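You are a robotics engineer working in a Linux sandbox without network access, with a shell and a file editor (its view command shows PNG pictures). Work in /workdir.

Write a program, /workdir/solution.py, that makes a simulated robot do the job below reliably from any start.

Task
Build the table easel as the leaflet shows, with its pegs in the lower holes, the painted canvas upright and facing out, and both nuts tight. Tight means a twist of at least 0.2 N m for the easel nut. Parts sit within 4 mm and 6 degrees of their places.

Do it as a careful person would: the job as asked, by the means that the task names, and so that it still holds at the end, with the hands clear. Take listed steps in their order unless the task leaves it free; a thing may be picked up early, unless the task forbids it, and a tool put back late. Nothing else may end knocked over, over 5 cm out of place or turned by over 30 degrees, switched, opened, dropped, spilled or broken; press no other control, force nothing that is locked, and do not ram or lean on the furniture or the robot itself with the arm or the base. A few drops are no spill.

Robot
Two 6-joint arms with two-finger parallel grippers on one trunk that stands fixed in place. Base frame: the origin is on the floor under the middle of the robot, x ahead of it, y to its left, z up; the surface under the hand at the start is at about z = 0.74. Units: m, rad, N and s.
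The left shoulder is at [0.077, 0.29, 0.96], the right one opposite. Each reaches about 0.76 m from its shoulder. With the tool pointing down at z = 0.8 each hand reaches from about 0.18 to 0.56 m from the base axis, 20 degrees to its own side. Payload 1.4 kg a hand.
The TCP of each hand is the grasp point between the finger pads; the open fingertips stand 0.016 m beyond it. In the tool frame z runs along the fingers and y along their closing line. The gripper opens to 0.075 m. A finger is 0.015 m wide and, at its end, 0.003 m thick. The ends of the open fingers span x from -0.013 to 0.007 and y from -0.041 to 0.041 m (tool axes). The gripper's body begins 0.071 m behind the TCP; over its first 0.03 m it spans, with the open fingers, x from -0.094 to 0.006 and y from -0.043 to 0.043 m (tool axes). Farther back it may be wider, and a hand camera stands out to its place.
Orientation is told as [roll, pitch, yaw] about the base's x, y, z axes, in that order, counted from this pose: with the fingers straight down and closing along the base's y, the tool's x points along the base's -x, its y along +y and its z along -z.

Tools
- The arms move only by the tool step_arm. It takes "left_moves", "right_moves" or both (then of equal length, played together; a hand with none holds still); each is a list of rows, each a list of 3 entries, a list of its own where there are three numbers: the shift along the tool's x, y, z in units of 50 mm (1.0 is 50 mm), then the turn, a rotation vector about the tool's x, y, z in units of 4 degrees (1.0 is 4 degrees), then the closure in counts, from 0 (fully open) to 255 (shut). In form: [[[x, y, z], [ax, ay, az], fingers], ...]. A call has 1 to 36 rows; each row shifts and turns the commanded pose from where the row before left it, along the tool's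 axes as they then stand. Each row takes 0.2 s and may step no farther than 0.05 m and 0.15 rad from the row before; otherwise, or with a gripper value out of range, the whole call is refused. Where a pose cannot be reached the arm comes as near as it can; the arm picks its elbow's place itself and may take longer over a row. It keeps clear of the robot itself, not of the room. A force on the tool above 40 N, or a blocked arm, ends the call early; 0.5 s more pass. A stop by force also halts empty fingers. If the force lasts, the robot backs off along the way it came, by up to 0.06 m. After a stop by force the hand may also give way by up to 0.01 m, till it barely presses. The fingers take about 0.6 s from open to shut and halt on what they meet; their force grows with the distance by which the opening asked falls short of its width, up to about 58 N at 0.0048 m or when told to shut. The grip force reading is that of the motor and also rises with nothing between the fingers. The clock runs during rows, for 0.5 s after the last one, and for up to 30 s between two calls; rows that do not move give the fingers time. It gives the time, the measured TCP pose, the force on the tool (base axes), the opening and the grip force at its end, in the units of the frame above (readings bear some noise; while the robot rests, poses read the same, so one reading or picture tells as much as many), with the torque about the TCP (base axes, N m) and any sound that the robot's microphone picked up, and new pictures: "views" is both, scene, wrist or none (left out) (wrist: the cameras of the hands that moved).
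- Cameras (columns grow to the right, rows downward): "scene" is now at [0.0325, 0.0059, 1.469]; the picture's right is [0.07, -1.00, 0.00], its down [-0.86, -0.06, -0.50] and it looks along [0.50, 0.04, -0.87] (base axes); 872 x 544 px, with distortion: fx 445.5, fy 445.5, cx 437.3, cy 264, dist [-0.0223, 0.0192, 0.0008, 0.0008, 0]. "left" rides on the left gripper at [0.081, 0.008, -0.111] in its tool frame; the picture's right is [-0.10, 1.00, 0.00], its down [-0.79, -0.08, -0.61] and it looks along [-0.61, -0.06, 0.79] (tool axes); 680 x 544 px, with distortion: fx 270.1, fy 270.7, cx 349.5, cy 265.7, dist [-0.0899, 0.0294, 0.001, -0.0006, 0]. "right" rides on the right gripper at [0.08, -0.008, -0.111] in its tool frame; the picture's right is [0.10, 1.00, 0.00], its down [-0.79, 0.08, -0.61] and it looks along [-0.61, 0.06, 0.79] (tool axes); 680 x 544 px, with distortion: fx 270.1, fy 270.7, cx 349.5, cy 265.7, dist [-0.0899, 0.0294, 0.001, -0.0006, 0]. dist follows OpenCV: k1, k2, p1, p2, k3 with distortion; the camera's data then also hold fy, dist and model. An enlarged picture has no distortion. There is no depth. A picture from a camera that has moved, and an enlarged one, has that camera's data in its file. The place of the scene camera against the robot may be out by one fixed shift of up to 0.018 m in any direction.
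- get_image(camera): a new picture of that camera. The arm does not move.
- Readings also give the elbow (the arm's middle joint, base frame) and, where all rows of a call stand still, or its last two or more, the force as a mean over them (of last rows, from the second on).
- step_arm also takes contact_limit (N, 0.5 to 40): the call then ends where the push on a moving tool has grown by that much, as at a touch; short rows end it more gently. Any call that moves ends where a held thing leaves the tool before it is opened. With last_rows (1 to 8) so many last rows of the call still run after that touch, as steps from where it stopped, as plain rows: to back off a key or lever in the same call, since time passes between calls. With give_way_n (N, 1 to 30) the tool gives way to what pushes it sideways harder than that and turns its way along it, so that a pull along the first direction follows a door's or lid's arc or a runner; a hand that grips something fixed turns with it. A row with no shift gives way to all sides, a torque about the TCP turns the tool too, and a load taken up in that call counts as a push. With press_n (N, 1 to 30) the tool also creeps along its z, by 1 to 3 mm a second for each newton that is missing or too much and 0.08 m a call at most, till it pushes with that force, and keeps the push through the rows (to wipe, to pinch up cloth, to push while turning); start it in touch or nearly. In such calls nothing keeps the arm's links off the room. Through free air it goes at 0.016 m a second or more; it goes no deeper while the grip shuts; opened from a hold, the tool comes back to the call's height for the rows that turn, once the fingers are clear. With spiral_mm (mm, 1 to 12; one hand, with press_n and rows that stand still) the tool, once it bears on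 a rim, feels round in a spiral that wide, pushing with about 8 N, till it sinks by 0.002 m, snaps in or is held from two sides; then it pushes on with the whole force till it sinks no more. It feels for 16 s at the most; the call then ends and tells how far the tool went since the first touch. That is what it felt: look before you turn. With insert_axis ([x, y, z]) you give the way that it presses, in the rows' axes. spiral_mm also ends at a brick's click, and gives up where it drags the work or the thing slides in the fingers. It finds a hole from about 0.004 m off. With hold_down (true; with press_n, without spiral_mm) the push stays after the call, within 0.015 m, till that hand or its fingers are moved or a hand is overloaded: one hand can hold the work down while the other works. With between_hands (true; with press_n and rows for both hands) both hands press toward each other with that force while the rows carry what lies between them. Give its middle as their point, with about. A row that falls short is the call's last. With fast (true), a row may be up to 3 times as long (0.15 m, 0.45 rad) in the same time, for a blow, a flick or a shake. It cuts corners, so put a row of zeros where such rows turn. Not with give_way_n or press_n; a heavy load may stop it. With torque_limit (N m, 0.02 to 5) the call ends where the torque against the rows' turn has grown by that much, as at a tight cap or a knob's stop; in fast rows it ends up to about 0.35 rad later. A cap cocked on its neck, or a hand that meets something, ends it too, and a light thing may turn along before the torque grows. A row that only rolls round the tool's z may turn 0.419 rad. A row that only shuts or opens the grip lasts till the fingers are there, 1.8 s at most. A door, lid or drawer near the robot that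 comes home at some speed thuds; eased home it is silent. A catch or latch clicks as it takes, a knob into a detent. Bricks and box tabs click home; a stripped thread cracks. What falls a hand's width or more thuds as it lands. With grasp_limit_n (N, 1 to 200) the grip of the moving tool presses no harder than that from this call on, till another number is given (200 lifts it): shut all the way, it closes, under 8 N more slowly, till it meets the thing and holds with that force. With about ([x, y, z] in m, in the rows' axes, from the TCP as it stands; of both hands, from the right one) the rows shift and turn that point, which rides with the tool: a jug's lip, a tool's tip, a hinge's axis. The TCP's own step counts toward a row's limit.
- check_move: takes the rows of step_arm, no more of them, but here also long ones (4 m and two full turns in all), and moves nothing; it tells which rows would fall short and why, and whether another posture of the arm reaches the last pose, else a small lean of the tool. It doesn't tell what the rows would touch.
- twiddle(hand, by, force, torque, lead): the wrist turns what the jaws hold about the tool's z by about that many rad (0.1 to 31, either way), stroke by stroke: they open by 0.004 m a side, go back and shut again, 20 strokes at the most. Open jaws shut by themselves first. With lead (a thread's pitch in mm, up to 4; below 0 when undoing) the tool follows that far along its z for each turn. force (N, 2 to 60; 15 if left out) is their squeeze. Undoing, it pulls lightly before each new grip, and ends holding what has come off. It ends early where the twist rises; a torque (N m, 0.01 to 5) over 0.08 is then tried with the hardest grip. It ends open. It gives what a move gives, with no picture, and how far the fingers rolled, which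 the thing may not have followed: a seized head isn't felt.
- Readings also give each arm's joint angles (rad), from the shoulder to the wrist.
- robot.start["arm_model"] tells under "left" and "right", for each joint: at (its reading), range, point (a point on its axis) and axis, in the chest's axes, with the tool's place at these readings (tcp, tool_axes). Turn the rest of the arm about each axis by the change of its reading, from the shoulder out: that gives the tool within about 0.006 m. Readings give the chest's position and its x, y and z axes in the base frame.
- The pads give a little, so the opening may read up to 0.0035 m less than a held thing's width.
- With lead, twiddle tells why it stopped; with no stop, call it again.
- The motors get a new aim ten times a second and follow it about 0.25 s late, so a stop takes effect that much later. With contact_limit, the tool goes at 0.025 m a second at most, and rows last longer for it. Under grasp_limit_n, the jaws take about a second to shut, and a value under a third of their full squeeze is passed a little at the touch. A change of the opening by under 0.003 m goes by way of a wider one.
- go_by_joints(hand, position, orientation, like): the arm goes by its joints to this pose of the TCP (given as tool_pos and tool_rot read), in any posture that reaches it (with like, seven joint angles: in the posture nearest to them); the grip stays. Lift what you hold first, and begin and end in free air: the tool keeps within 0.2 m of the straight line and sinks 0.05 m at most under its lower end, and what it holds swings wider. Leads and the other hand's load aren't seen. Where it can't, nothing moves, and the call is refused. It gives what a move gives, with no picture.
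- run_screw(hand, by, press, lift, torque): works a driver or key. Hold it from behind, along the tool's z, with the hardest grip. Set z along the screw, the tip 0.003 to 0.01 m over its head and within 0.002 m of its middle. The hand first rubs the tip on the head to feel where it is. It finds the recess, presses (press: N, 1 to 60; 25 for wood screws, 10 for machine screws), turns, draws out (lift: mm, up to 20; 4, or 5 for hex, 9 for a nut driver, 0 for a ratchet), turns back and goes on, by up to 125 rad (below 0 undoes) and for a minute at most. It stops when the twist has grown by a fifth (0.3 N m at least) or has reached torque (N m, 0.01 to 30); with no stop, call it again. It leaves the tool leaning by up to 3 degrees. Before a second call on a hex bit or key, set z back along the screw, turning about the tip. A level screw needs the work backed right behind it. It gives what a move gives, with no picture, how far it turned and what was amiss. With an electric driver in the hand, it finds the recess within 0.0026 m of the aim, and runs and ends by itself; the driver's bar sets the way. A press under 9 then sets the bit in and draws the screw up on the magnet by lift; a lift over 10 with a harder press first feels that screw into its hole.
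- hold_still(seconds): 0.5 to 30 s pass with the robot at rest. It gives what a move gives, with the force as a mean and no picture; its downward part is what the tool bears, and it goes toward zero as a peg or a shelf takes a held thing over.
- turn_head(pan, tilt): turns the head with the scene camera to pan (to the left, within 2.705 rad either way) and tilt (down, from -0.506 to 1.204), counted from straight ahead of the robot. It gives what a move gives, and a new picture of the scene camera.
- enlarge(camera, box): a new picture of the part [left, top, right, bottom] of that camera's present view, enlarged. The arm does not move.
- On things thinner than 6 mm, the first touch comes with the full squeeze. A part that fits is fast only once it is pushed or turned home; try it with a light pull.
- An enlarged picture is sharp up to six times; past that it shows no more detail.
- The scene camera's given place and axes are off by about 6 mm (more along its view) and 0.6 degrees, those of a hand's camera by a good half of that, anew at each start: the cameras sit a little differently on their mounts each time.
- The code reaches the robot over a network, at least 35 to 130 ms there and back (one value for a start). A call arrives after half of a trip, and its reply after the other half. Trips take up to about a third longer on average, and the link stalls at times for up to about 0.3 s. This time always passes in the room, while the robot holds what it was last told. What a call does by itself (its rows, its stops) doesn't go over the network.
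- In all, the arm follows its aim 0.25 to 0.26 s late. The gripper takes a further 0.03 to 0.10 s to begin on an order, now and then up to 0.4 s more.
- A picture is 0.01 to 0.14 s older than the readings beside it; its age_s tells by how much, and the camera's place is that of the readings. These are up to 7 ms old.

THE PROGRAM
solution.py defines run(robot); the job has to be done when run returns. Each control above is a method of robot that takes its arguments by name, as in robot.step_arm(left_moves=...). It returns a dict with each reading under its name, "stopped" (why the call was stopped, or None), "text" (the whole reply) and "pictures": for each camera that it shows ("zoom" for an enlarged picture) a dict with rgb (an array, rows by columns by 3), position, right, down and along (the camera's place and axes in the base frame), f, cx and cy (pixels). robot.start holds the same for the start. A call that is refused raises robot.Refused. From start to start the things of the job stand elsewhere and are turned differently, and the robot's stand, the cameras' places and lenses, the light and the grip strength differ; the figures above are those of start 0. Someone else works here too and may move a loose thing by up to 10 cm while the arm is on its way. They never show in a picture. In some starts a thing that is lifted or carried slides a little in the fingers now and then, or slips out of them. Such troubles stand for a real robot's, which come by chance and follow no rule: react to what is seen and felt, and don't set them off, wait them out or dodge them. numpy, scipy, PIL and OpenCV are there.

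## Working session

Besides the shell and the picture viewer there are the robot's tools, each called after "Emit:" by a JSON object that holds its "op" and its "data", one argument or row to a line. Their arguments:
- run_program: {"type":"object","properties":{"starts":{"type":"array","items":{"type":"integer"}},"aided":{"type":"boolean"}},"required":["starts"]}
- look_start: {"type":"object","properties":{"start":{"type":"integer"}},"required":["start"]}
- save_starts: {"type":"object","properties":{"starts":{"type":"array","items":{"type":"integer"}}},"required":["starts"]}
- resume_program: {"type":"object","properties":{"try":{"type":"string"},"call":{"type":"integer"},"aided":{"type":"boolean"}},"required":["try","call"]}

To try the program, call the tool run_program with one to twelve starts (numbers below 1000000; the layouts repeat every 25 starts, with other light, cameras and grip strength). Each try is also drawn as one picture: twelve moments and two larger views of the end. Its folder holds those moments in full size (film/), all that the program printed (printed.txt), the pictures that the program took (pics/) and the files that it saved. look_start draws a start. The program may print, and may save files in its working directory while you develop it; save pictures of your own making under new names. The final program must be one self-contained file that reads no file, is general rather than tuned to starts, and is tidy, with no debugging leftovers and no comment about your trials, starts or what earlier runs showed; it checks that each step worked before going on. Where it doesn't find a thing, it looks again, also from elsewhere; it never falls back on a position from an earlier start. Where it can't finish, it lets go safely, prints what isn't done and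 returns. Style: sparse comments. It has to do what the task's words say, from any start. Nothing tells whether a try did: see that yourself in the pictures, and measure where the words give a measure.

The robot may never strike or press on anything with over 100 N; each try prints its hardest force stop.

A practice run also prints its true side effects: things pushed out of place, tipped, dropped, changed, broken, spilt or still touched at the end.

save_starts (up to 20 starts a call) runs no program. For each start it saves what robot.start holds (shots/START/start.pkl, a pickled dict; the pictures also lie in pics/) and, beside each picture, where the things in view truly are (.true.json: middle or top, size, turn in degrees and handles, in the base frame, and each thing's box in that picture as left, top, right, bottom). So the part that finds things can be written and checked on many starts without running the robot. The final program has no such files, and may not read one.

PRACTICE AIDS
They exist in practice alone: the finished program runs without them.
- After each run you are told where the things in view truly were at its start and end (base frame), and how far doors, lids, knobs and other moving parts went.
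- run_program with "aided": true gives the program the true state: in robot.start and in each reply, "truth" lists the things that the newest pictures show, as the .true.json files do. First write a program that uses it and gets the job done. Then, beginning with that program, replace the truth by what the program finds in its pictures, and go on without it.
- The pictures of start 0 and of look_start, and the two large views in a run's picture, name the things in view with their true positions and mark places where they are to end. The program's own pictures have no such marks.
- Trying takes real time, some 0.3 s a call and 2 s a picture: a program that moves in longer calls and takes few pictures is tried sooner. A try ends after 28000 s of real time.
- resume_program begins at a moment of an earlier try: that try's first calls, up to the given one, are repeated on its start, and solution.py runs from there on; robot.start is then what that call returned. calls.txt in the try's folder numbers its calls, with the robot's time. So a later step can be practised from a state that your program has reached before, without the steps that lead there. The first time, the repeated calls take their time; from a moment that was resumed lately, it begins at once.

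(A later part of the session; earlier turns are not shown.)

```bash
cd /workdir/dev; cat belief.py vision.py parts.py harness.py
```

```text
from parts import *


class Frame:
    """An uncertain pose within a parent frame; a part, if it has a kind."""

    def __init__(self, T, parent=None, kind=None):
        self.T, self.parent, self.kind = T.copy(), parent, kind
        self.shape = SHAPES.get(kind)

    @property
    def world(self):
        return self.T if self.parent is None else self.parent.world @ self.T

    @property
    def middle(self):
        return apply(self.world, self.shape.centre)

    @property
    def solid(self):
        return self.world, self.shape

    def lineage(self):
        return [self] + ([] if self.parent is None else self.parent.lineage())

    def twists(self):
        return adjoint(self.world)

    def bump(self, d):
        self.T = self.T @ nudge(d)


class Belief:
    """One Kalman filter over the errors of all frames: cameras, arms and parts."""

    def __init__(self):
        self.slots, self.P = {}, np.zeros((0, 0))

    def add(self, frame, cov):
        n = len(self.P)
        self.slots[frame] = slice(n, n + 6)
        self.P = np.pad(self.P, (0, 6))
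        self.P[n:, n:] = cov
        return frame

    def rates(self, frame, base):
        """How each error moves frame against base, along and about frame's own axes."""
        A = np.zeros((6, len(self.P)))
        for sign, end in ((1, frame), (-1, base)):
            for f in end.lineage() if end else ():
                A[:, self.slots[f]] += sign * f.twists()
        return adjoint(inv(frame.world)) @ A

    def doubt(self, frame, base):
        A = self.rates(frame, base)
        return A @ self.P @ A.T

    def loosen(self, frame, cov, at=None):
        """Adds doubt, given in the frame's own axes or in those of the pose at."""
        M = np.eye(6) if at is None else adjoint(inv(frame.world) @ at)
        s = self.slots[frame]
        self.P[s, s] += M @ cov @ M.T

    def fade(self, frame, keep, cov):
        """Forgets the share 1 - keep of each of a frame's errors, in favour of cov."""
        s = self.slots[frame]
        self.P[s] *= keep[:, None]
        self.P[:, s] *= keep
        self.P[s, s] += cov * np.sqrt(np.outer(1 - keep ** 2, 1 - keep ** 2))

    def snapshot(self):
        """Gives a function that takes back all that is learnt from now on."""
        P, states = self.P.copy(), [(f, dict(vars(f))) for f in self.slots]

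        def undo():
            self.P = P.copy()
            for frame, state in states:
                vars(frame).update(state)
        return undo

    def put(self, frame, parent, T, cov):
        frame.parent, frame.T = parent, T.copy()
        self.fade(frame, np.zeros(6), cov)

    def turn(self, frame, T):
        """Gives a symmetric part other axes."""
        s, M = self.slots[frame], adjoint(inv(T))
        self.P[s] = M @ self.P[s]
        self.P[:, s] = self.P[:, s] @ M.T
        frame.T = frame.T @ T

    def attach(self, frame, parent):
        F = np.eye(len(self.P))
        F[self.slots[frame]] = self.rates(frame, parent)
        self.P = F @ self.P @ F.T
        frame.T, frame.parent = frame.world if parent is None else inv(parent.world) @ frame.world, parent

    def measure(self, frame, base, T, seen, floor):
        """Takes in that frame is best thought at T within base, after a look worth the information seen."""
        done = np.zeros(len(self.P))
        for _ in range(3):
            A = self.rates(frame, base)
            S = A @ self.P @ A.T + floor
            miss = offset(frame.world, T if base is None else base.world @ T) + A @ done
            step = self.P @ A.T @ np.linalg.solve(S, miss) - done
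            for f, s in self.slots.items():
                f.bump(step[s])
            done += step
        B = A @ self.P
        self.P = self.P - B.T @ np.linalg.solve(np.eye(6) + seen @ S, seen) @ B
        self.P = (self.P + self.P.T) / 2

    def insist(self, frame, base, T, cov):
        """Takes in that frame lies at T within base, give or take cov."""
        W, S = frame.world, self.doubt(frame, base) + spread(0.01, 0.01)
        W = W @ nudge(S @ np.linalg.solve(S + cov, offset(W, T if base is None else base.world @ T)))
        self.measure(frame, base, W if base is None else inv(base.world) @ W, np.linalg.inv(cov), spread(0.01, 0.01))
from geom import *


def camera_pose(picture):
    u, _, v = np.linalg.svd(np.array([picture['right'], picture['down'], picture['along']]).T)
    return pose(u @ v, picture['position'])


OPPONENT = np.array([[1 / 3, 1 / 3, 1 / 3], [2.2, -2.2, 0], [0.6, 0.6, -1.2]], np.float32)


class View:
    """A picture without distortion, taken from a frame."""

    def __init__(self, picture, frame):
        rgb = np.ascontiguousarray(picture['rgb'])
        self.frame, self.f = frame, float(picture['f'])
        self.c = np.array([picture['cx'], picture['cy']], float)
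        self.size = np.array(rgb.shape[1::-1])
        if picture.get('dist') is not None:
            K = np.array([[self.f, 0, self.c[0]], [0, picture.get('fy', self.f), self.c[1]], [0, 0, 1]])
            new = K.copy()
            new[1, 1] = self.f
            maps = cv2.initUndistortRectifyMap(K, np.array(picture['dist'], float), None, new, tuple(self.size), cv2.CV_32FC1)
            rgb = cv2.remap(rgb, *maps, cv2.INTER_CUBIC, borderMode=cv2.BORDER_REPLICATE)
        self.rgb = rgb
        self.light = rgb.astype(np.float32) + 14

    @property
    def T(self):
        return self.frame.world

    @property
    def eye(self):
        return self.T[:3, 3]

    def project(self, X):
        x = apply(inv(self.T), X)
        return x[..., :2] / np.maximum(x[..., 2:], 1e-4) * self.f + self.c, x[..., 2]

    def ray(self, u):
        u = (np.asarray(u, float) - self.c) / self.f
        return np.concatenate([u, np.ones(u.shape[:-1] + (1,))], -1) @ self.T[:3, :3].T

    def on_level(self, u, z):
        d = self.ray(u)
        return self.eye + d * ((z - self.eye[2]) / d[..., 2:])

    def inside(self, u, margin=0):
        return ((u > margin) & (u < self.size - 1 - margin)).all(-1)


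class Outlook(View):
    """The view that a lens would have of a point from a frame, without the picture."""

    def __init__(self, lens, frame, at, zoom):
        x = apply(inv(frame.world), at)
        self.frame, self.f, self.size = frame, lens['f'] * zoom, lens['size']
        u = np.clip(x[:2] / max(x[2], 1e-3) * lens['f'] + self.size / 2, self.size / zoom / 2, self.size - self.size / zoom / 2)
        self.c = self.size / 2 - (u - self.size / 2) * zoom


def stitch(tiles):
    """One picture from enlarged parts of the same view."""
    f = np.mean([t['f'] for t in tiles])
    boxes = np.array([[(np.array(k) - (t['cx'], t['cy'])) * f / t['f'] for k in ((0, 0), t['rgb'].shape[1::-1])] for t in tiles])
    low = boxes[:, 0].min(0)
    size = tuple(int(k) - 1 for k in boxes[:, 1].max(0) - low)
    total = np.zeros(size[::-1] + (4,), np.float32)
    for t, box in zip(tiles, boxes):
        h, w = t['rgb'].shape[:2]
        fade = np.outer(*[np.clip(np.minimum(np.arange(n), np.arange(n)[::-1]) / 20, 1e-3, 1) for n in (h, w)])
        layer = (np.dstack([t['rgb'], np.ones((h, w))]) * fade[..., None]).astype(np.float32)
        total += cv2.warpAffine(layer, np.c_[np.eye(2) * f / t['f'], box[0] - low], size)
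    rgb = cv2.merge([cv2.divide(total[..., k], total[..., 3] + 1e-6, dtype=cv2.CV_8U) for k in range(3)])
    return dict(tiles[0], rgb=rgb, f=f, cx=-low[0], cy=-low[1])


def rarity(normals):
    """Weights, 1 on average, that favour the edges whose direction few others share."""
    w = (((normals @ normals.T) ** 8).mean(1) + 0.04) ** -0.7
    return (w / w.mean()).astype(np.float32)


class Trace:
    """The edge points that a view shows of some solids, given as (pose, shape), in the frame W that they move with."""

    def __init__(self, view, W, solids, others=(), spacing=7.):
        self.view = view
        screens = [(inv(T), shape, 0.) for T, shape in solids] + [(inv(T), shape, shape.halo) for T, shape in others]
        found = []
        for k, (T, shape) in enumerate(solids):
            P, D, label = shape.edges(apply(inv(T), view.eye))
            X = apply(T, P)
            u, z = view.project(X)
            step = np.minimum(np.r_[0, np.linalg.norm(np.diff(u, axis=0), axis=1)], spacing)
            step[1:][label[1:] != label[:-1]] = spacing / 2
            rounded = (label >= 1000) | np.r_[False, (np.diff(D, axis=0) != 0).any(1)]
            cell = np.floor(np.cumsum(step * np.where(rounded, 1.8, 1)) / spacing)
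            keep = (z > 0.02) & view.inside(u, 4) & np.r_[True, cell[1:] != cell[:-1]]
            found.append(np.c_[X, D @ T[:3, :3].T, label + 2000 * k][keep])
        found = np.vstack(found)
        for back, shape, halo in screens:
            if len(found):
                found = found[~shape.hides(apply(back, found[:, :3]), apply(back, view.eye), halo)]
        self.P, self.D, self.label = apply(inv(W), found[:, :3]), found[:, 3:6] @ W[:3, :3], found[:, 6]
        self.place(W)

    def __len__(self):
        return len(self.P)

    def place(self, W):
        self.W, self.X = W, apply(W, self.P)
        self.u, self.z = self.view.project(self.X)
        t = self.view.project(self.X + self.D @ W[:3, :3].T * 1e-4)[0] - self.u
        self.t = t / np.maximum(np.linalg.norm(t, axis=1, keepdims=True), 1e-9)
        self.n = self.t[:, ::-1] * (1, -1)

    def profiles(self, reach):
        """Edge strength at whole pixels from -reach to reach across each edge point."""
        k = np.arange(-reach - 3, reach + 4, dtype=np.float32)
        base = self.u[:, None] + self.n[:, None] * k[:, None]
        total = 0
        for along in (-2., 0., 2.):
            at = (base + along * self.t[:, None]).astype(np.float32)
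            total = total + cv2.remap(self.view.light, at, None, cv2.INTER_LINEAR, borderMode=cv2.BORDER_REPLICATE)
        slope = (total[:, 4:-2] - total[:, 2:-4]) * 0.3 + (total[:, 5:-1] - total[:, 1:-5]) * 0.2
        slope = (slope / total.mean(1, keepdims=True)) @ OPPONENT.T
        same = (self.label[1:] == self.label[:-1]) & (np.abs((self.t[1:] * self.t[:-1]).sum(1)) > 0.97)
        same &= np.linalg.norm(np.diff(self.u, axis=0), axis=1) < 16
        mean, count = slope.copy(), np.ones(len(slope), np.float32)
        share = same.astype(np.float32) * 0.5
        mean[1:] += slope[:-1] * share[:, None, None]
        mean[:-1] += slope[1:] * share[:, None, None]
        count[1:] += share
        count[:-1] += share
        return np.linalg.norm(mean, axis=2) / count[:, None]

    def seek(self, reach):
        """The strongest three edges near each point: their offsets and their weights."""
        S = self.profiles(reach + 1)
        a, b, c = S[:, :-2], S[:, 1:-1], S[:, 2:]
        peak = np.where((b >= a) & (b > c), b, 0)
        order = np.argsort(-peak, axis=1)[:, :3]
        where = np.arange(-reach, reach + 1) + 0.5 * (a - c) / np.minimum(a - 2 * b + c, -1e-6)
        strength = np.take_along_axis(peak, order, 1)
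        self.found = np.take_along_axis(where, order, 1) + (self.n * self.u).sum(1)[:, None]
        self.weight = strength ** 2 / (strength ** 2 + 0.045 ** 2) * (0.35 + 0.65 * strength / (strength[:, :1] + 1e-6))
        self.weight[strength < 0.012] = 0
        self.normal = self.n

    def misses(self, sigma):
        """Offset to the matched edge and the match's weight, for each point."""
        r = self.found - (self.normal * self.u).sum(1)[:, None]
        w = self.weight / (1 + (r / sigma) ** 2) ** 2
        best = np.argmax(w, 1)[:, None]
        return np.take_along_axis(r, best, 1)[:, 0], np.take_along_axis(w, best, 1)[:, 0]

    def rates(self, n):
        """Pixels that each point moves along n for a nudge of the frame."""
        g = np.c_[n * self.view.f, -(n * (self.u - self.view.c)).sum(1)] / self.z[:, None]
        g = g @ self.view.T[:3, :3].T @ self.W[:3, :3]
        return np.c_[g, np.cross(self.P, g)]


class Fit:
    """Moves a frame, expected at prior with covariance cov, till the edges of its solids lie on edges in the view."""

    def __init__(self, view, prior, cov, solids, others=(), reaches=(10, 6, 4, 3), start=None):
        info, W = np.linalg.inv(cov), prior if start is None else start
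        self.prior, self.cov, self.seen = prior, cov, np.zeros((6, 6))
        self.count = self.total = self.quality = 0
        for reach in reaches:
            t = self.trace = Trace(view, W, [(W @ T, shape) for T, shape in solids], others)
            if len(t) < 6:
                break
            t.seek(reach)
            for sigma in (reach * 0.6, reach * 0.45, reach * 0.4):
                r, w = t.misses(sigma)
                J = t.rates(t.normal)
                w = w / (sigma * 0.7) ** 2 / max(1., len(t) / 60.) ** 0.5
                self.seen = J.T @ (J * w[:, None])
                W = W @ nudge(np.linalg.solve(self.seen + info, J.T @ (w * r) - info @ offset(prior, W)))
                t.place(W)
        else:
            self.count, self.total = len(t), np.minimum(t.misses(1.8)[1] * 2.2, 1) @ rarity(t.n)
            self.quality = self.total / self.count
        self.W = W
        self.cost = offset(prior, W) @ info @ offset(prior, W)
        self.merit = self.total * (0.5 + self.quality) - 0.5 * self.cost


def edge_maps(tones, blur, turns=8):
    """Saturated edge strength for each direction of the normal, widened by blur."""
    gx = cv2.Sobel(tones, cv2.CV_32F, 1, 0, scale=0.125)
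    gy = cv2.Sobel(tones, cv2.CV_32F, 0, 1, scale=0.125)
    xx, xy, yy = (gx * gx).sum(2), (gx * gy).sum(2), (gy * gy).sum(2)
    maps = []
    for a in np.arange(turns) * np.pi / turns:
        c, s = np.float32(math.cos(a)), np.float32(math.sin(a))
        along = c * c * xx + 2 * c * s * xy + s * s * yy
        e = np.maximum(along - 2.5 * (xx + yy - along), 0)
        e = e / (e + 0.05 ** 2)
        maps.append(cv2.GaussianBlur(cv2.dilate(e, np.ones((blur, blur), np.uint8)), (0, 0), blur / 3))
    return np.array(maps)


def slide(trace, reach, turns, keep):
    """The likeliest places in the picture for a trace's points, after a shift and a turn."""
    view = trace.view
    pick = np.unique(np.linspace(0, len(trace) - 1, 260).astype(int))
    u, n = trace.u[pick], trace.n[pick]
    k = 1 if reach < 16 else 2 if reach < 45 else 3 if reach < 90 else 4
    R = int(reach / k) + 1
    low = np.maximum(u.min(0) - reach - 40, 0).astype(int)
    w, h = (np.minimum(u.max(0) + reach + 40, view.size).astype(int) - low) // k
    small = cv2.resize(view.light[low[1]:low[1] + h * k, low[0]:low[0] + w * k], (w, h), interpolation=cv2.INTER_AREA)
    maps = edge_maps(cv2.transform(np.log(small), OPPONENT), 3)
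    maps = np.pad([m - 0.7 * cv2.blur(m, (21, 21)) for m in maps], ((0, 0), (R, R), (R, R)))
    middle, share, found = u.mean(0), rarity(n), []
    for turn in turns:
        bins = np.round((np.arctan2(n[:, 1], n[:, 0]) + turn) / np.pi * 8).astype(int) % 8
        at = np.round(((u - middle) @ rz(turn)[:2, :2].T + middle - low + 0.5) / k - 0.5).astype(int)
        score = np.zeros((2 * R + 1, 2 * R + 1), np.float32)
        for (x, y), j, weight in zip(at, bins, share):
            if 0 <= x < w and 0 <= y < h:
                score += weight * maps[j, y:y + 2 * R + 1, x:x + 2 * R + 1]
        found += [(score[y, x], np.array([x - R, y - R]) * k, turn) for y, x in peaks(score, 5, keep)]
    best = []
    for _, d, turn in sorted(found, key=lambda c: -c[0]):
        if len(best) < keep and all(np.linalg.norm(d - o[0]) > 4 * k or abs(turn - o[1]) > 0.12 for o in best):
            best.append((d, turn))
    return [(trace.u - middle) @ rz(turn)[:2, :2].T + middle + d for d, turn in best]


def peaks(score, width, keep):
    at = np.argwhere(score == cv2.dilate(score, np.ones((width, width), np.uint8)))
    return at[np.argsort(-score[tuple(at.T)])[:keep]]


def carry(trace, target, prior, cov):
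    """The pose that brings a trace's points near the target pixels."""
    info, W = np.linalg.inv(cov), prior
    for _ in range(4):
        trace.place(W)
        J = np.vstack([trace.rates(np.tile(n, (len(trace), 1))) for n in np.eye(2)])
        w = 4 / len(trace)
        W = W @ nudge(np.linalg.solve(w * J.T @ J + info, w * J.T @ (target - trace.u).T.ravel() - info @ offset(prior, W)))
    return W


def search(view, prior, cov, solids, others=(), keep=3):
    """Like Fit, but from as far off as cov allows: tries the likeliest shifts and turns and keeps the best."""
    trace = Trace(view, prior, [(prior @ T, shape) for T, shape in solids], others, 8.)
    if len(trace) < 6:
        return Fit(view, prior, cov, solids, others, (3,))
    Jx, Jy = [trace.rates(np.tile(n, (len(trace), 1))) for n in np.eye(2)]
    doubt = math.sqrt(max(((J @ cov) * J).sum(1).mean() for J in (Jx, Jy)))
    if doubt < 2.2:
        return Fit(view, prior, cov, solids, others, (6, 4, 3))
    arm = trace.u - trace.u.mean(0)
    spin = (arm[:, :1] * Jy - arm[:, 1:] * Jx).sum(0) / (arm ** 2).sum()
    turn, step = min(0.45, 2.2 * math.sqrt(spin @ cov @ spin)), max(0.03, 4 / np.abs(arm).max())
    turns = np.arange(-int(turn / step + 0.5), int(turn / step + 0.5) + 1) * step
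    starts = [carry(trace, target, prior, cov) for target in slide(trace, min(160, 3 * doubt), turns, keep)]
    return max((Fit(view, prior, cov, solids, others, (10, 7, 4, 3), W) for W in starts + [prior]), key=lambda f: f.merit)
from geom import *

TABLE = 0.74
LEAN = rx(-math.radians(10))
SOCKET = pose(LEAN, (0, 0, 0.018))

SHAPES = {
    'rail': Shape([(-100, 100, -15, 15, 0, 18)], [(-76.5, -43.5, -15, 15, 9, 18), (43.5, 76.5, -15, 15, 9, 18)]),
    'foot': Shape([(-16, 16, -64, 111, 0, 18)], [(-16, 16, 45.3, 76.3, 0, 9)],
                  parts=[(SOCKET, Shape([(-15, 15, -12.7, 12.7, -6, 32.3)], [(-9.5, 9.5, -6.5, 6.5, -6, 32.3)]))],
                  lines=[((-15, y, 18), (15, y, 18)) for y in (-12.9, 12.9)]),
    'upright': Shape([(-9, 9, -6, 6, 0, 212.3)], rods=[((0, 0, 212.3), (0, 0, 233), 2.8, 1)],
                     rims=[((0, y, z), EY, 3.2) for z in (62, 87) for y in (-6, 6)]),
    'peg': Shape(rods=[((0, -22.2, 0), (0, 0, 0), 6.5, 0, 1), ((0, 0, 0), (0, 12, 0), 3)]),
    'ledge': Shape([(-100, 100, -31.9, 13.9, 0, 13.8), (-100, 100, -31.9, -26, 13.8, 20.8)],
                   [(-70, -50, -6.9, 6.9, 0, 13.8), (50, 70, -6.9, 6.9, 0, 13.8)]),
    'canvas': Shape([(-90, 90, -7, 7, 0, 129)]),
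    'head': Shape([(-85, 85, -29.9, 13.9, 0, 13.8), (-85, 85, -29.9, -24.1, -7, 0)], rims=[((x, 0, 13.8), EZ, 3.75) for x in (-60, 60)]),
    'nut': Shape(rods=[((0, 0, 4), (0, 0, 14), 12.75, 0, 1), ((0, 0, 0), (0, 0, 4), 8, 0)], rims=[((0, 0, 14), EZ, 3.3)]),
    'canvas board': Shape([(-120, 120, -150, 150, 0, 6)] + [(x - 11, x + 11, y - 4.5, y + 4.5, 6, 36) for x in (-51, 51) for y in (105.5, 130.5)]),
    'upright board': Shape([(-130, 130, -150, 150, 0, 6)] + [(x - 5, x + 5, -137, 76, 6, 14) for x in (-55, 55)]
                           + [(x - 4.5, x + 4.5, 102, 142, 6, 15) for x in (-35, 35)]),
}
import resource,pickle,glob,os,time,traceback,json
from job import *
import util
np.set_printoptions(precision=4,suppress=True,linewidth=190)
T0=time.time();LIMIT=[3900]
def fmt(w):
    if isinstance(w,np.ndarray) and w.shape==(6,): return '[%.1f %.1f %.1f|%.1f %.1f %.1f]'%(*(w[:3]*1e3),*np.degrees(w[3:]))
    if isinstance(w,(float,np.floating)): return '%.4g'%w
    return str(w)
class Dev(Job):
    def __init__(s,robot):
        s.n=0;s.t=0;s.pic=0;s.last=None;s.tr=[];super().__init__(robot)
    def note(s,*w,f='log.txt'):
        open(f,'a').write('%d %.0fs '%(s.n,s.t)+' '.join(map(fmt,w))+'\n')
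        if f=='log.txt':s.note(*w,f='all.txt')
    def report(s,t):pass
    def call(s,control,**k):
        if time.time()-T0>LIMIT[0]:s.note('REAL TIME UP');raise KeyboardInterrupt
        r=super().call(control,**k);s.n+=1;s.t=r.get('time_s',s.t)
        if r.get('stopped'):s.note('STOPPED',control,r['stopped'])
        if 'left_tool_pos' in r:
            s.reply={k:v for k,v in r.items() if k!='pictures'}
            extra=[l for l in r['text'].split('\n') if any(w in l.lower() for w in('sound','click','thud','crack','heard'))]
            if extra:s.note('SOUND',extra)
            open('replies.txt','a').write(f'--- {s.n} {control}\n'+r['text']+'\n')
        return r
    def trace(s,view,group,fit):
        if s.last is not view:s.pic+=1;s.tr=[];s.last=view
        s.tr.append(fit.trace);r=group[0]
        if fit.count:s.note('  pic',s.pic,'+'.join(t.kind for t in group[:2])+('..' if len(group)>2 else ''),'OK' if fit.good else 'BAD','n%d q%.2f c%.1f'%(fit.count,fit.quality,fit.cost),offset(fit.prior,fit.W),f='all.txt')
        os.makedirs('ov',exist_ok=True);im=util.overlay(view,s.tr)
        cv2.imwrite('ov/%03d.jpg'%s.pic,im[:,:,::-1],[1,85])
    def __getstate__(s):
        return {k:v for k,v in s.__dict__.items() if k not in('robot','last','tr')}|dict(last=None,tr=[])
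    def mark(s,name):
        s.note('MARK',name,time.strftime('%H:%M:%S'),'cpu %.0f rss %d'%(time.process_time(),resource.getrusage(0).ru_maxrss/1024));c=s.__class__;s.__class__=Dev;pickle.dump(s,open('ck_%d.pkl'%s.n,'wb'));s.__class__=c
        open('/workdir/runs/marks.txt','a').write(json.dumps([os.getcwd(),s.n,s.t,name,s.arms[0].read.tolist(),s.arms[1].read.tolist()])+'\n')
        if name==s.stop:raise KeyboardInterrupt
def refresh(j):
    for o,n in zip(j.slots,easel_slots()):
        o.__class__=n.__class__;o.__dict__.update({k:v for k,v in n.__dict__.items() if k not in('part','on')})
    for a in j.arms:a.angles=getattr(a,'angles',None) or j.reply[a.name+'_joint angles']
    for t in j.things:t.shape=SHAPES[t.kind]
    j.failures=collections.Counter();j.tried=None;j.moves=collections.Counter();j.deadline=3000
def start(robot,cls=Dev,stop=None):
    if robot.start.get('time_s',1)==0: j=cls(robot)
    else:
        q=np.r_[read_joints(robot.start,'left'),read_joints(robot.start,'right')];st=os.getcwd().split('_start')[-1].split('_')[0]
        M=[m for m in map(json.loads,open('/workdir/runs/marks.txt')) if m[0].split('_start')[-1].split('_')[0]==st and os.path.exists(f'{m[0]}/ck_{m[1]}.pkl')]
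        d,n=min(M[::-1],key=lambda m:np.abs(np.r_[m[4],m[5]]-q).max()+1e-4*abs(m[2]-robot.start.get('time_s',m[2])))[:2]
        j=pickle.load(open(f'{d}/ck_{n}.pkl','rb'));j.__class__=cls;j.robot=robot;refresh(j);j.note('RESUMED',d,n)
    j.stop=stop;t0=time.time()
    try:j.build();j.note('ASTRAY',j.astray())
    except KeyboardInterrupt:pass
    except Exception:
        j.note(traceback.format_exc());print(traceback.format_exc()[-200:]);j.stop=None;j.mark('failed')
        try:j.give_up();j.note('GAVE UP')
        except KeyboardInterrupt:pass
    print('end',j.n,'%.0f s sim, %.0f s real'%(j.t,time.time()-t0))
    return j
```

```bash
cd /workdir/dev; cat find.py body.py dg.sh fake.py build.py
```

```text
from vision import *
from parts import *

SAME = np.eye(4)
LYING = pose(rz(np.pi / 2) @ rx(np.pi / 2))
BARS = {
    'rail': [mm()],
    'foot': [pose(rz(a)) @ mm(0, -23.5) for a in (-np.pi / 2, np.pi / 2)],
    'ledge': [pose(rz(a)) @ mm(0, 9.4, 3) for a in (0, np.pi)],
    'head': [pose(rz(a)) @ mm(0, 8, 6) @ pose(rx(-0.12)) for a in (0, np.pi)],
    'upright': [pose(rz(a)) @ LYING @ mm(0, 12, -106) for a in (0, np.pi)],
}


def ramp(x, low, high):
    return np.clip((x - low) / (high - low), 0, 1)


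class Chart:
    """A view laid flat on a level, in colours relative to the bare table's. Rows run along x, columns along y."""
    CELL, LOW, SIZE = 0.002, np.array([0.12, -0.76]), (420, 760)

    def __init__(self, view, level, screens, boards):
        self.view, self.level = view, level
        grid = np.stack(np.meshgrid(*map(np.arange, self.SIZE), indexing='ij'), -1)
        X = self.place(grid)
        u, z = view.project(X)
        light = np.log(cv2.remap(cv2.GaussianBlur(view.light, (0, 0), 1), u.astype(np.float32), None, cv2.INTER_LINEAR,
                                 borderMode=cv2.BORDER_REPLICATE))
        coarse = X[1::3, 1::3]
        hidden = np.zeros(coarse.shape[:2], np.uint8)
        for T, shape in screens:
            for rows, part in zip(hidden.reshape(14, -1), apply(inv(T), coarse).reshape(14, -1, 3)):
                rows |= shape.hides(part, apply(inv(T), view.eye), shape.halo + 0.002)
        self.shown = view.inside(u, 2) & (z > 0.02) & (cv2.resize(hidden, self.SIZE[::-1], interpolation=cv2.INTER_NEAREST) == 0)
        tones = np.dstack([light[..., 1], light[..., 0] - light[..., 1], light[..., 1] - light[..., 2]])
        bare = self.shown & (X[..., 0] > 0.36) & (X[..., 0] < 0.8) & (np.abs(X[..., 1]) < 0.55) & (tones[..., 2] > 0.1)
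        for T, shape in boards:
            bare &= (np.abs(apply(inv(T), X)[..., :2]) > shape.high[:2] + 0.01).any(-1)
        sample = tones[bare] if bare.sum() > 50 else tones.reshape(-1, 3)
        table = np.median(sample[sample[:, 0] >= np.median(sample[:, 0])], 0)
        table = np.median(sample[np.abs(sample[:, 1] - table[1]) < 0.04], 0)
        self.light, self.red, self.yellow = (tones - table).transpose(2, 0, 1)
        self.bare = self.shown & (np.abs(self.red) < 0.055) & (np.abs(self.yellow) < 0.11) & (self.light > -0.45)
        warm = ramp(self.red, 0.03, 0.07) * ramp(self.red, 0.4, 0.3) * ramp(self.yellow, -0.2, -0.1)
        pale = ramp(self.light + 1.6 * self.yellow, -0.38, -0.18)
        self.wood, self.board = warm * pale, warm * (1 - pale)

    def place(self, cells):
        xy = self.LOW + np.asarray(cells) * self.CELL
        return np.concatenate([xy, np.full(xy.shape[:-1] + (1,), self.level)], -1)

    def cells(self, X):
        at = np.clip(np.round((X[..., :2] - self.LOW) / self.CELL).astype(int), 0, np.array(self.SIZE) - 1)
        return at[..., 0], at[..., 1]

    def oblongs(self, vote, length, width, yaws, keep, wanted=None):
        """Poses on the table, x along the length, of the oblongs that gather most votes beyond their surroundings'."""
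        vote = cv2.resize((vote * self.shown).astype(np.float32), None, fx=0.5, fy=0.5, interpolation=cv2.INTER_AREA)
        n = int(math.hypot(length, width) / self.CELL / 4) + 5
        d = np.stack(np.meshgrid(*[np.arange(-n, n + 1) * 2 * self.CELL] * 2, indexing='ij'), -1)
        scores = []
        for yaw in yaws:
            beyond = (np.abs(d @ rz(yaw)[:2, :2]) - (length / 2, width / 2)).max(-1)
            core, rim = ramp(beyond, 0.002, -0.002), (beyond > 0.008) & (beyond < 0.02)
            scores.append(cv2.filter2D(vote, -1, (core / core.sum() - 0.4 * rim / rim.sum()).astype(np.float32),
                                       borderType=cv2.BORDER_CONSTANT))
        scores = np.array(scores)
        best = scores.max(0) if wanted is None else scores.max(0) * wanted[::2, ::2]
        return [(best[i, j], pose(rz(yaws[scores[:, i, j].argmax()]), self.place((2 * i + 0.5, 2 * j + 0.5)) * (1, 1, 0) + TABLE * EZ))
                for i, j in peaks(best, 9, keep)]

    def share(self, layer, T, shape):
        """The mean of a layer over the shown part of a solid's middle."""
        P = apply(T, shape.centre + (shape.P[::5] - shape.centre) * 0.8)
        at = self.cells(self.view.on_level(self.view.project(P)[0], self.level))
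        return (layer[at] * self.shown[at]).sum() / max(1, self.shown[at].sum())


def find_bars(chart, kinds, others, wanted):
    """Fits of the wooden bars that the chart shows, as (kind, fit), best first."""
    found = []
    for score, T in chart.oblongs(chart.wood, 0.18, 0.032, np.arange(0, np.pi, np.pi / 45), 4 + 2 * len(kinds), wanted):
        if score < 0.22:
            break
        hidden = 1 - chart.shown[chart.cells(apply(T, np.outer(np.linspace(-0.11, 0.11, 23), EX)))].mean()
        cov = spread((9 + 50 * hidden, 6, 5), (7, 3, 3))
        for kind in dict.fromkeys(kinds):
            for lie in BARS[kind]:
                M = adjoint(inv(lie))
                fit = search(chart.view, T @ lie, M @ cov @ M.T, [(SAME, SHAPES[kind])], others, 2)
                if fit.quality > 0.7 and fit.count > 50 and chart.share(chart.bare, fit.W, SHAPES[kind]) < 0.15:
                    found.append((kind, fit))
    return sorted(found, key=lambda c: -c[1].count ** 0.5 * (c[1].quality - 0.62) + 0.02 * c[1].cost)


def find_brass(chart, kinds, others, wanted):
    """Fits of the nuts and pegs that the chart shows, as (kind, fit), best first."""
    brass = cv2.GaussianBlur((ramp(chart.yellow, 0.22, 0.36) * (chart.red > -0.12) * chart.shown).astype(np.float32), (0, 0), 4.5)
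    found = []
    for cell in peaks(brass * wanted, 13, 8):
        if brass[tuple(cell)] < 0.15:
            break
        at = chart.view.on_level(chart.view.project(chart.place(cell))[0], TABLE + 0.011)
        lies = {'nut': [SAME] + [pose(rz(a) @ rx(0.55)) for a in np.arange(0, 6, 1.05)],
                'peg': [pose(rz(a)) for a in np.arange(0, 6.2, 0.52)]}
        for kind in dict.fromkeys(kinds):
            shape = SHAPES[kind]
            for lie in lies[kind]:
                fit = search(chart.view, shift(*at) @ lie @ shift(*-shape.centre), spread(3.5, (9, 9, 1) if kind == 'nut' else (4, 1, 10)),
                             [(SAME, shape)], others, 2)
                if fit.quality > 0.75 and fit.count > 20 and chart.share(chart.bare, fit.W, shape) < 0.25:
                    found.append((kind, fit))
    return sorted(found, key=lambda c: -c[1].count ** 0.5 * (c[1].quality - 0.62) + 0.02 * c[1].cost)


def overlap(a, b):
    """The share of solid a that lies within solid b's outline, seen from above."""
    P = apply(inv(b[0]) @ a[0], a[1].centre + (a[1].P[::4] - a[1].centre) * 0.8)
    return b[1].hides(P - inv(b[0])[:3, 2] * 0.05, P.mean(0) + inv(b[0])[:3, 2] * 5, 0.002).mean()


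def find_parts(chart, kinds, others, known, wanted=None):
    """One fit for as many of the kinds as the chart shows apart from the known solids."""
    wanted = np.ones(Chart.SIZE) if wanted is None else wanted
    left, chosen = list(kinds), []
    for finder, group in ((find_bars, BARS), (find_brass, ('nut', 'peg'))):
        group = [k for k in kinds if k in group]
        for kind, fit in finder(chart, group, others, wanted) if group else ():
            solid = fit.W, SHAPES[kind]
            if kind in left and all(min(overlap(solid, s), overlap(s, solid)) < 0.25 for s in known):
                left.remove(kind)
                known = known + [solid]
                chosen.append((kind, fit))
    return chosen
from parts import *
from scipy.spatial.distance import cdist


def finger_balls():
    balls = []
    for z in (14.4, 10, 5, 0, -6, -13, -21, -30, -41, -54):
        r = 1.6 + (14.4 - z) * 0.13
        near = np.interp(z, (-50, 16), (12, 4)) - r
        far = np.interp(z, (-54, -36, 16), (-96, -62, -10)) + r * 1.3
        balls += [(x, r, z, r) for x in np.linspace(near, far, 2 + int((near - far) / max(6, 1.6 * r)))]
    return np.array(balls) / 1000


FINGER = finger_balls()
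PALM = np.array([(x, y, -77, 12) for x in np.linspace(-85, -2, 6) for y in np.linspace(-38, 38, 6)]
                + [(-82, 0, -98, 19), (-44, 0, -108, 33), (-44, 0, -136, 33), (-44, 0, -166, 36)]
                + [(x, 0, -119, 8) for x in range(-5, 70, 11)] + [(82, y, -113, 17) for y in (-7, 7)]) / 1000


def hand_balls(opening):
    one = FINGER + (0, opening / 2, 0, 0)
    return np.vstack([one, one * (1, -1, 1, 1), PALM])


def link_balls(side, q):
    _, P, A = chain(side, q)
    motor = P[4] + 0.062 * A[4]
    links = [(P[0] - 0.04 * EZ, P[1], 2, 0.055), (P[1], P[2], 6, 0.046), (P[2], P[3], 7, 0.046), (P[3], motor, 3, 0.04)]
    return np.vstack([np.c_[np.linspace(a, b, n), np.full(n, r)] for a, b, n, r in links])


def moved(T, balls):
    return np.c_[apply(T, balls[:, :3]), balls[:, 3]]


def clearance(balls, solids, limit=0.05, floor=TABLE):
    """The least distance from the balls to the floor and to the solids, given as (pose, shape)."""
    least = min(limit, (balls[:, 2] - balls[:, 3]).min() - floor)
    for T, shape in solids:
        P = (balls[:, :3] - T[:3, 3]) @ T[:3, :3]
        box = np.linalg.norm(np.maximum(np.maximum(shape.low - P, P - shape.high), 0), axis=1) - balls[:, 3]
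        near = box < max(least, 1e-9)
        if near.any():
            least = min(least, np.maximum(shape.distance(P[near]) - balls[near, 3], np.where(box[near] > 0, box[near], -1)).min())
    return least


def surface_balls(shape):
    """Small balls that cover a solid's edges and faces."""
    step = max(0.004, shape.radius / 11)
    grid = np.stack(np.meshgrid(*[np.linspace(a, b, 2 + int((b - a) / step / 1.5)) for a, b in zip(shape.low, shape.high)]), -1)
    grid = grid.reshape(-1, 3)
    P = np.vstack([shape.points, shape.P, grid[np.abs(shape.distance(grid)) < 1e-4]])
    P = P[np.unique(np.round(P / step), axis=0, return_index=True)[1]]
    return np.c_[P, np.full(len(P), 0.0005)]


SKIN = {kind: surface_balls(shape) for kind, shape in SHAPES.items()}


def ball_gap(a, b, limit):
    for _ in range(2):
        low, high = (b[:, :3] - b[:, 3:]).min(0) - limit, (b[:, :3] + b[:, 3:]).max(0) + limit
        a, b = b, a[((a[:, :3] + a[:, 3:] > low) & (a[:, :3] - a[:, 3:] < high)).all(1)]
        if not len(b):
            return limit
    return min(limit, (cdist(a[:, :3], b[:, :3]) - a[:, 3:] - b[:, 3]).min())


class Balls:
    """An arm as something that hides what lies behind it."""
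    halo = 0.003

    def __init__(self, balls):
        self.balls = balls

    def hides(self, P, eye, grow=0.):
        C, r = self.balls[:, :3] - eye, self.balls[:, 3] + grow
        apart = (C * C).sum(1)
        use = apart > (r + 0.012) ** 2
        far = np.linalg.norm(P - eye, axis=1)[:, None]
        along = (P - eye) @ C[use].T / far
        t = np.clip(along, 0, far)
        return (apart[use] - 2 * t * along + t * t < r[use] ** 2).any(1)
#!/bin/bash
# usage: dg.sh run starts...
r=$1;shift
for s in "$@"; do echo "== $s"; grep "TROUBLE\|STOPPED\|MARK done\|MARK seated\| drag \| aside \|ASTRAY\|GAVE\|meeting\|REAL\|dropped\| lost " /workdir/runs/${r}_start$s/log.txt | sed 's/ [0-9:]* cpu.*//;s/MARK done /+/;s/MARK //;s/TROUBLE /!/;s/ aside \([a-z]*\) \(.\).*/ as-\1-\2/;s/ drag \([a-z]*\) \(.\).*/ DRAG-\1-\2/;s/STOPPED step_arm stopped in row [0-9]* (\([a-z]*\) hand): \(.\{25\}\).*/STOP \2/;s/meeting \(.\).*/meeting/;s/the //g' | awk '{k=$0;sub(/^[0-9]+ [0-9]+s /,"",k); if(k==p){c++}else{if(c)printf "*%d",c+1;c=0;if(k~/^[!+]/)printf "; %s:%s %s",$1,$2,k;else printf "; %s",k};p=k}END{if(c)printf "*%d",c+1;print ""}'; done
import sys;sys.path.insert(0,'/workdir/dev')
from ck import *
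import traceback
class FA(Arm):
    def error(s,q,b=0):return np.zeros(6)
    def anchor(s,again=False):s.command=s.read
    def load(s,q):return np.zeros(6)
    def put(s,q,f=None):
        s.read=q;s.slack=np.zeros(6);s.refresh();s.bench.n+=1
        if f is not None and not s.held:s.opening=(1-f/255)*WIDEST
        if s.bench.n>3000:raise Overtime('calls')
    def follow(s,path,free=True,fingers=None):s.put(path[-1],fingers)
    def push(s,poses,*a):s.put(s.path(poses)[-1])
    def grip(s,o,force=0):s.opening=o or (s.width+.001 if s.held else s.bench.want)
class OK:good=True;quality=1;count=100
class Fake(Job):
    n=0;want=.03;log=None
    def note(s,*w):
        if w[0] in('aside','drag','fetch','TROUBLE'):s.log.append(' '.join(map(fmt,w[:4] if w[0]!='TROUBLE' else w)))
        if w[0]=='aside' and w[4]:s.log[-1]+=' slant'
    def report(s,t):s.log.append('<'+' '.join('%s:%d'%(f.name,f.lineno) for f in traceback.extract_tb(t.__traceback__)[2:])+'>')
    def glance(s,arm,first=None):return {first:OK}
    def close_look(s,*a):pass
    def feel(s,arm):pass
    def held_flat(s,*a):pass
    def review(s):
        s.unsure=False
        for a in s.arms:s.park(a)
    def hunt(s,*a):pass
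    def relocate(s):return True
    def watch(s,eyes,parts,K,span):return set(parts),set()
    def vantage(s,*a):return None
    def surround(s,arm,part,grasp,goal,above):s.want=grasp.width;super().surround(arm,part,grasp,goal,above)
    def run_down(s,arm,nut,span):
        s.log.append('span %.1f'%span);nut.T=inv(nut.parent.world)@s.aim();arm.follow(arm.path(s.stroke(0,-span,0)))
    def height(s,*a):return 0
    def regrip(s,arm,nut,a,f):arm.follow(arm.path(s.stroke(a,a,0)))
    def twist(s,arm,g):return True
def fake(n,rng=None):
    if isinstance(n,tuple):b=ck(*n);b.__class__=Fake;del b.note;b.n=0
    else:b=mock(n,Fake);b.site=b.choose_site()
    for a in b.arms:a.read=a.q;a.__class__=FA;a.refresh()
    b.log=[];return b
if __name__=='__main__':
    for n in eval(sys.argv[1]):
        t0=time.time();b=fake(n)
        try:b.build();r='OK'
        except (Trouble,Overtime) as e:r='FAIL '+str(e);cv2.imwrite('/tmp/f_%s.png'%(n if isinstance(n,int) else n[0]),show(b,n))
        L=[l for l in b.log if not l.startswith('fetch') or float(l.split()[3])>3]
        print(n,r,'%.0fs'%(time.time()-t0),'%.2f %.2f %.0f'%(*b.site[:2,3],math.degrees(yaw_of(b.site))),'|'.join(k+('*%d'%c if c>1 else '') for k,c in [(k,len(list(g))) for k,g in itertools.groupby(L)]).replace('left','L').replace('right ','R ').replace('aside','as'),flush=True)
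import re,ast,sys
FILES='kin geom parts body belief vision find arm bench plan handle job'.split()
TITLES=dict(kin='Poses and the arms\' kinematics',geom='Solids',parts='The parts, in mm',body='The arms as balls',belief='What is known of where things are',
 vision='Fitting edges to pictures',find='Finding loose parts',arm='Moving an arm',bench='The workplace',plan='Planning',handle='Handling parts',job='The job')
out=[];imports=set()
for f in FILES:
    s=open(f'/workdir/dev/{f}.py').read();L=[]
    s=re.sub(r'    def (note|mark|trace)\(self[^\n]*\n        pass\n\n','',s)
    for l in s.split('\n'):
        if re.match(r'(from \w+ import \*)',l):continue
        if re.match(r'(import|from) ',l):imports.add(l);continue
        if re.match(r'\s+self\.(note|mark|trace)\(',l):continue
        if l.endswith('#dev'):continue
        L.append(l)
    s='\n'.join(L).strip('\n')
    out.append('# '+TITLES[f]+'\n'+('\n\n' if re.match('def |class ',s) else '\n')+s+'\n')
std=sorted(i for i in imports if i.split()[1] in('math','copy','heapq','itertools','collections','contextlib','functools'))
rest=sorted(imports-set(std),key=lambda i:(i.startswith('from'),i))
head='''"""Builds the table easel.

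The parts' edges are fitted to the pictures, and one Kalman filter keeps track of the parts, the cameras and the arms' errors.
Each part is fetched in a grasp that can put it in, lined up by sight, felt into place and looked at once it is let go."""
'''
src=head+'\n'.join(std)+'\n\n'+'\n'.join(rest)+'\n\n\n'+'\n\n'.join(out)
tree=ast.parse(src)
open(sys.argv[1] if len(sys.argv)>1 else '/workdir/built.py','w').write(src)
# unused names
words=re.findall(r'\w+',src)
import collections;C=collections.Counter(words)
tops=collections.Counter()
for n in tree.body:
    if isinstance(n,(ast.FunctionDef,ast.ClassDef)):tops[n.name]+=1
    if isinstance(n,ast.Assign):
        for t in ast.walk(n.targets[0]):
            if isinstance(t,ast.Name):tops[t.id]+=1
print('twice',[k for k,v in tops.items() if v>1],'unused',[k for k in tops if C[k]<2])
for n in ast.walk(tree):
    if isinstance(n,ast.FunctionDef):
        if C[n.name]<2:print('unused def',n.name)
        st={t.id for t in ast.walk(n) if isinstance(t,ast.Name) and isinstance(t.ctx,ast.Store)}|{a.arg for a in n.args.args};ld={t.id for t in ast.walk(n) if isinstance(t,ast.Name) and isinstance(t.ctx,ast.Load)}
        if st-ld-{'_','self'}:print('unused in',n.name,st-ld-{'_','self'})
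    if isinstance(n,ast.Attribute) and isinstance(n.ctx,ast.Store) and len(re.findall(r'\.%s\b'%n.attr,src))<2:print('attr',n.attr)
print(len(src.split('\n')),'lines',max(map(len,src.split('\n'))),'wide')
```

```bash
cd /workdir/dev; sed -n 272,300p job.py; cat kin.py | sed -n 1,160p; cat ck.py sh.py
```

```text
                return
        raise Trouble('the %s does not go in' % self.slot.kind)

    def home(self, arm, force):
        """Pushes a part that has entered all the way in."""
        while (stage := self.miss(arm)[2] - 0.025) > 0.008:
            if self.shove(arm, stage, 0.5) > stage + 0.006 and self.shove(arm, stage, force, 1) > stage + 0.006:
                raise Trouble('the %s sticks on its way' % self.slot.kind)
        left = self.shove(arm, 0, min(1, force / 2))
        for share, wiggle in ((0.5, 0), (1, 1), (1, 2)):
            if left > 0.0012:
                left = self.shove(arm, 0, share * force, wiggle)
        if left > 0.003:
            raise Trouble('the %s does not go home' % self.slot.kind)

    def present(self, arm, slot):
        """Carries the held part to just before its slot, and sets the cameras on it."""
        self.guide(slot)
        self.go(arm, arm.path([self.aim() @ inv(slot.key) @ slot.shifts[0] @ inv(arm.held.T)])[0])
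        self.shaken()
        self.feel(arm)
        self.glance(arm, arm.held)
        self.eyes = self.observers(arm, slot.mouth + 0.003)
        self.mark('over ' + slot.kind)

    def release(self, arm, slot):
        """Lets go of a part in its slot and checks that it sits there; if not, grips it again to push it home."""
        part, parent = arm.held, slot.on[0] if slot.kind in ('upright', 'peg') else self.slots[0]
        for last in (False, False, True):
import math
import numpy as np
import cv2

DOWN = np.diag([-1., 1., -1.])
EX, EY, EZ = np.eye(3)


def rot(v):
    return cv2.Rodrigues(np.asarray(v, float).reshape(3))[0]


def rotvec(R):
    w = np.array([R[2, 1] - R[1, 2], R[0, 2] - R[2, 0], R[1, 0] - R[0, 1]]) / 2
    s, c = math.sqrt(w @ w), (R[0, 0] + R[1, 1] + R[2, 2] - 1) / 2
    if c < -0.99:
        return cv2.Rodrigues(np.ascontiguousarray(R))[0].ravel()
    return w * (math.atan2(s, c) / s if s > 1e-9 else 1.)


def rx(a):
    c, s = math.cos(a), math.sin(a)
    return np.array([[1, 0, 0], [0, c, -s], [0, s, c]])


def ry(a):
    c, s = math.cos(a), math.sin(a)
    return np.array([[c, 0, s], [0, 1, 0], [-s, 0, c]])


def rz(a):
    c, s = math.cos(a), math.sin(a)
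    return np.array([[c, -s, 0], [s, c, 0], [0, 0, 1]])


def pose(R=None, p=(0, 0, 0)):
    T = np.eye(4)
    if R is not None:
        T[:3, :3] = R
    T[:3, 3] = p
    return T


def shift(x=0., y=0., z=0.):
    return pose(None, (x, y, z))


def inv(T):
    return pose(T[:3, :3].T, -T[:3, :3].T @ T[:3, 3])


def apply(T, P):
    return np.asarray(P, float) @ T[:3, :3].T + T[:3, 3]


def unit(v):
    v = np.asarray(v, float)
    return v / np.linalg.norm(v)


def yaw_of(T):
    return math.atan2(T[1, 0], T[0, 0])


def gap(A, B):
    return np.linalg.norm(A[:3, 3] - B[:3, 3]), np.linalg.norm(rotvec(A[:3, :3].T @ B[:3, :3]))


def blend(A, B, t):
    return pose(A[:3, :3] @ rot(t * rotvec(A[:3, :3].T @ B[:3, :3])), A[:3, 3] + t * (B[:3, 3] - A[:3, 3]))


SIDE = {'left': 1, 'right': -1}
UPPER, FORE, FORE_UP, WRIST, HAND, CRANK = 0.264, 0.245, 0.06, 0.074, 0.1663, 0.044
LOW = np.array([-2.55, -1.535, -1.535, -3.106, -1.535, -2.059])
HIGH = np.array([2.55, 2.059, 1.483, -0.035, 1.535, 2.059])


def chain(side, q):
    """Tool pose, a point on each joint's axis, and the axes."""
    R1 = rz(q[0])
    p1 = np.array([0.06, 0.3 * side, 0.92])
    p2 = p1 + R1 @ (0.02, 0, 0.04)
    R2 = R1 @ ry(q[1])
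    p3 = p2 + R2[:, 2] * UPPER
    R3 = R2 @ ry(q[2])
    p4 = p3 + R3 @ (FORE, 0, FORE_UP)
    R4 = R3 @ ry(q[3])
    p5 = p4 - R4[:, 2] * WRIST
    R6 = R4 @ rx(q[4]) @ rz(q[5])
    T = pose(R6 @ DOWN, p5 - R6 @ (CRANK, 0, HAND))
    return T, np.array([p1, p2, p3, p4, p5, p5]), np.array([EZ, R1[:, 1], R1[:, 1], R1[:, 1], R4[:, 0], R6[:, 2]])


def fk(side, q):
    return chain(side, q)[0]


def jacobian(side, q):
    T, P, A = chain(side, q)
    return np.vstack([np.cross(A, T[:3, 3] - P).T, A.T])


def ik(side, T, margin=0.):
    """Elbow-up joint angles for a tool pose, or None."""
    R = T[:3, :3] @ DOWN
    w = T[:3, 3] + R @ (CRANK, 0, HAND) - (0.06, 0.3 * side, 0.96)
    q1 = math.atan2(w[1], w[0])
    M = rz(-q1) @ R
    q5 = -math.asin(max(-1., min(1., M[1, 2])))
    pitch = math.atan2(M[0, 2], M[2, 2])
    q6 = math.atan2(M[1, 0], M[1, 1])
    r = math.hypot(w[0], w[1]) - 0.02 + WRIST * math.sin(pitch)
    z = w[2] + WRIST * math.cos(pitch)
    fore = math.hypot(FORE, FORE_UP)
    c = (r * r + z * z - UPPER ** 2 - fore ** 2) / (2 * UPPER * fore)
    if abs(c) > 1 or (margin > 0 and c > math.cos(min(0.45, 6 * margin))):
        return None
    bend = math.acos(c)
    q2 = math.atan2(r, z) - math.atan2(fore * math.sin(bend), UPPER + fore * c)
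    q3 = bend - math.atan2(FORE, FORE_UP)
    q = np.array([q1, q2, q3, pitch - q2 - q3, q5, q6])
    if margin >= 0 and ((q < LOW + margin).any() or (q > HIGH - margin).any()):
        return None
    return q


def strain(side, T, least=0.05):
    """How near the ends of its joints an arm is at each of many tool poses; infinite where it has no room left."""
    R = T[:, :3, :3] @ DOWN
    x, y, z = (T[:, :3, 3] + R @ (CRANK, 0, HAND) - (0.06, 0.3 * side, 0.96)).T
    q1 = np.arctan2(y, x)
    across = np.cos(q1) * R[:, 1].T - np.sin(q1) * R[:, 0].T
    pitch = np.arctan2(np.cos(q1) * R[:, 0, 2] + np.sin(q1) * R[:, 1, 2], R[:, 2, 2])
    r, z, fore = np.hypot(x, y) - 0.02 + WRIST * np.sin(pitch), z + WRIST * np.cos(pitch), math.hypot(FORE, FORE_UP)
    bend = np.arccos(np.clip((r * r + z * z - UPPER ** 2 - fore ** 2) / (2 * UPPER * fore), -1, 1))
    q2, q3 = np.arctan2(r, z) - np.arctan2(fore * np.sin(bend), UPPER + fore * np.cos(bend)), bend - math.atan2(FORE, FORE_UP)
    q = np.c_[q1, q2, q3, pitch - q2 - q3, -np.arcsin(np.clip(across[2], -1, 1)), np.arctan2(across[0], across[1])]
    margin = np.minimum(np.minimum(q - LOW, HIGH - q).min(1), (bend - 0.15) * 0.4)
    return np.where(margin > least, 0.06 / np.maximum(margin, least), np.inf)


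def read_pose(reply, name):
    a = reply[name + '_tool_rot']
    return pose(rz(a[2]) @ ry(a[1]) @ rx(a[0]) @ DOWN, reply[name + '_tool_pos'])


def read_joints(reply, name):
    j, s = reply[name + '_joint angles'], SIDE[name]
    return np.array([-s * j[0], j[1], j[3] - np.pi / 2, j[4] - np.pi / 2, s * (j[5] - np.pi / 2), s * j[6]])


def euler_of(T):
    R = T[:3, :3] @ DOWN
    return [math.atan2(R[2, 1], R[2, 2]), -math.asin(max(-1., min(1., R[2, 0]))), math.atan2(R[1, 0], R[0, 0])]


def row_between(A, B, fingers):
    D = inv(A) @ B
    return [(D[:3, 3] / 0.05).tolist(), (rotvec(D[:3, :3]) / math.radians(4)).tolist(), int(fingers)]
from mock import *
from harness import *
import glob,re
def cks(run):return sorted(int(re.findall(r'ck_(\d+)',f)[0]) for f in glob.glob(f'/workdir/runs/{run}/ck_*.pkl'))
def ck(run,n=None):
    n=cks(run)[-1] if n is None else max(k for k in cks(run) if k<=n)
    j=pickle.load(open(f'/workdir/runs/{run}/ck_{n}.pkl','rb'));refresh(j);j.note=lambda *w,**k:print(*map(fmt,w));return j
def show(j,name,extra=()):
    im=draw(j,name,[(j.easel,SITE)]+list(extra))
    for a in j.arms:
        for b in a.balls()[::3]:
            cv2.circle(im,(int(679-(b[1]+.76)/.002-0.5+10),int(419-50-(b[0]-.12)/.002)),max(1,int(b[3]/.002)),(90,200,90),1)
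    return im
import sys,glob;sys.path.insert(0,'/workdir/dev')
from util import *
# usage: sh.py run cols width pics...
d=glob.glob(f'/workdir/runs/{sys.argv[1]}')[0];N=sys.argv[4:]
F=[f'{d}/ov/{int(n):03d}.jpg' if n.isdigit() else f'{d}/{n}' for n in N]
sheet(F,'/workdir/pics/s.png',int(sys.argv[2]),int(sys.argv[3]),N)
```

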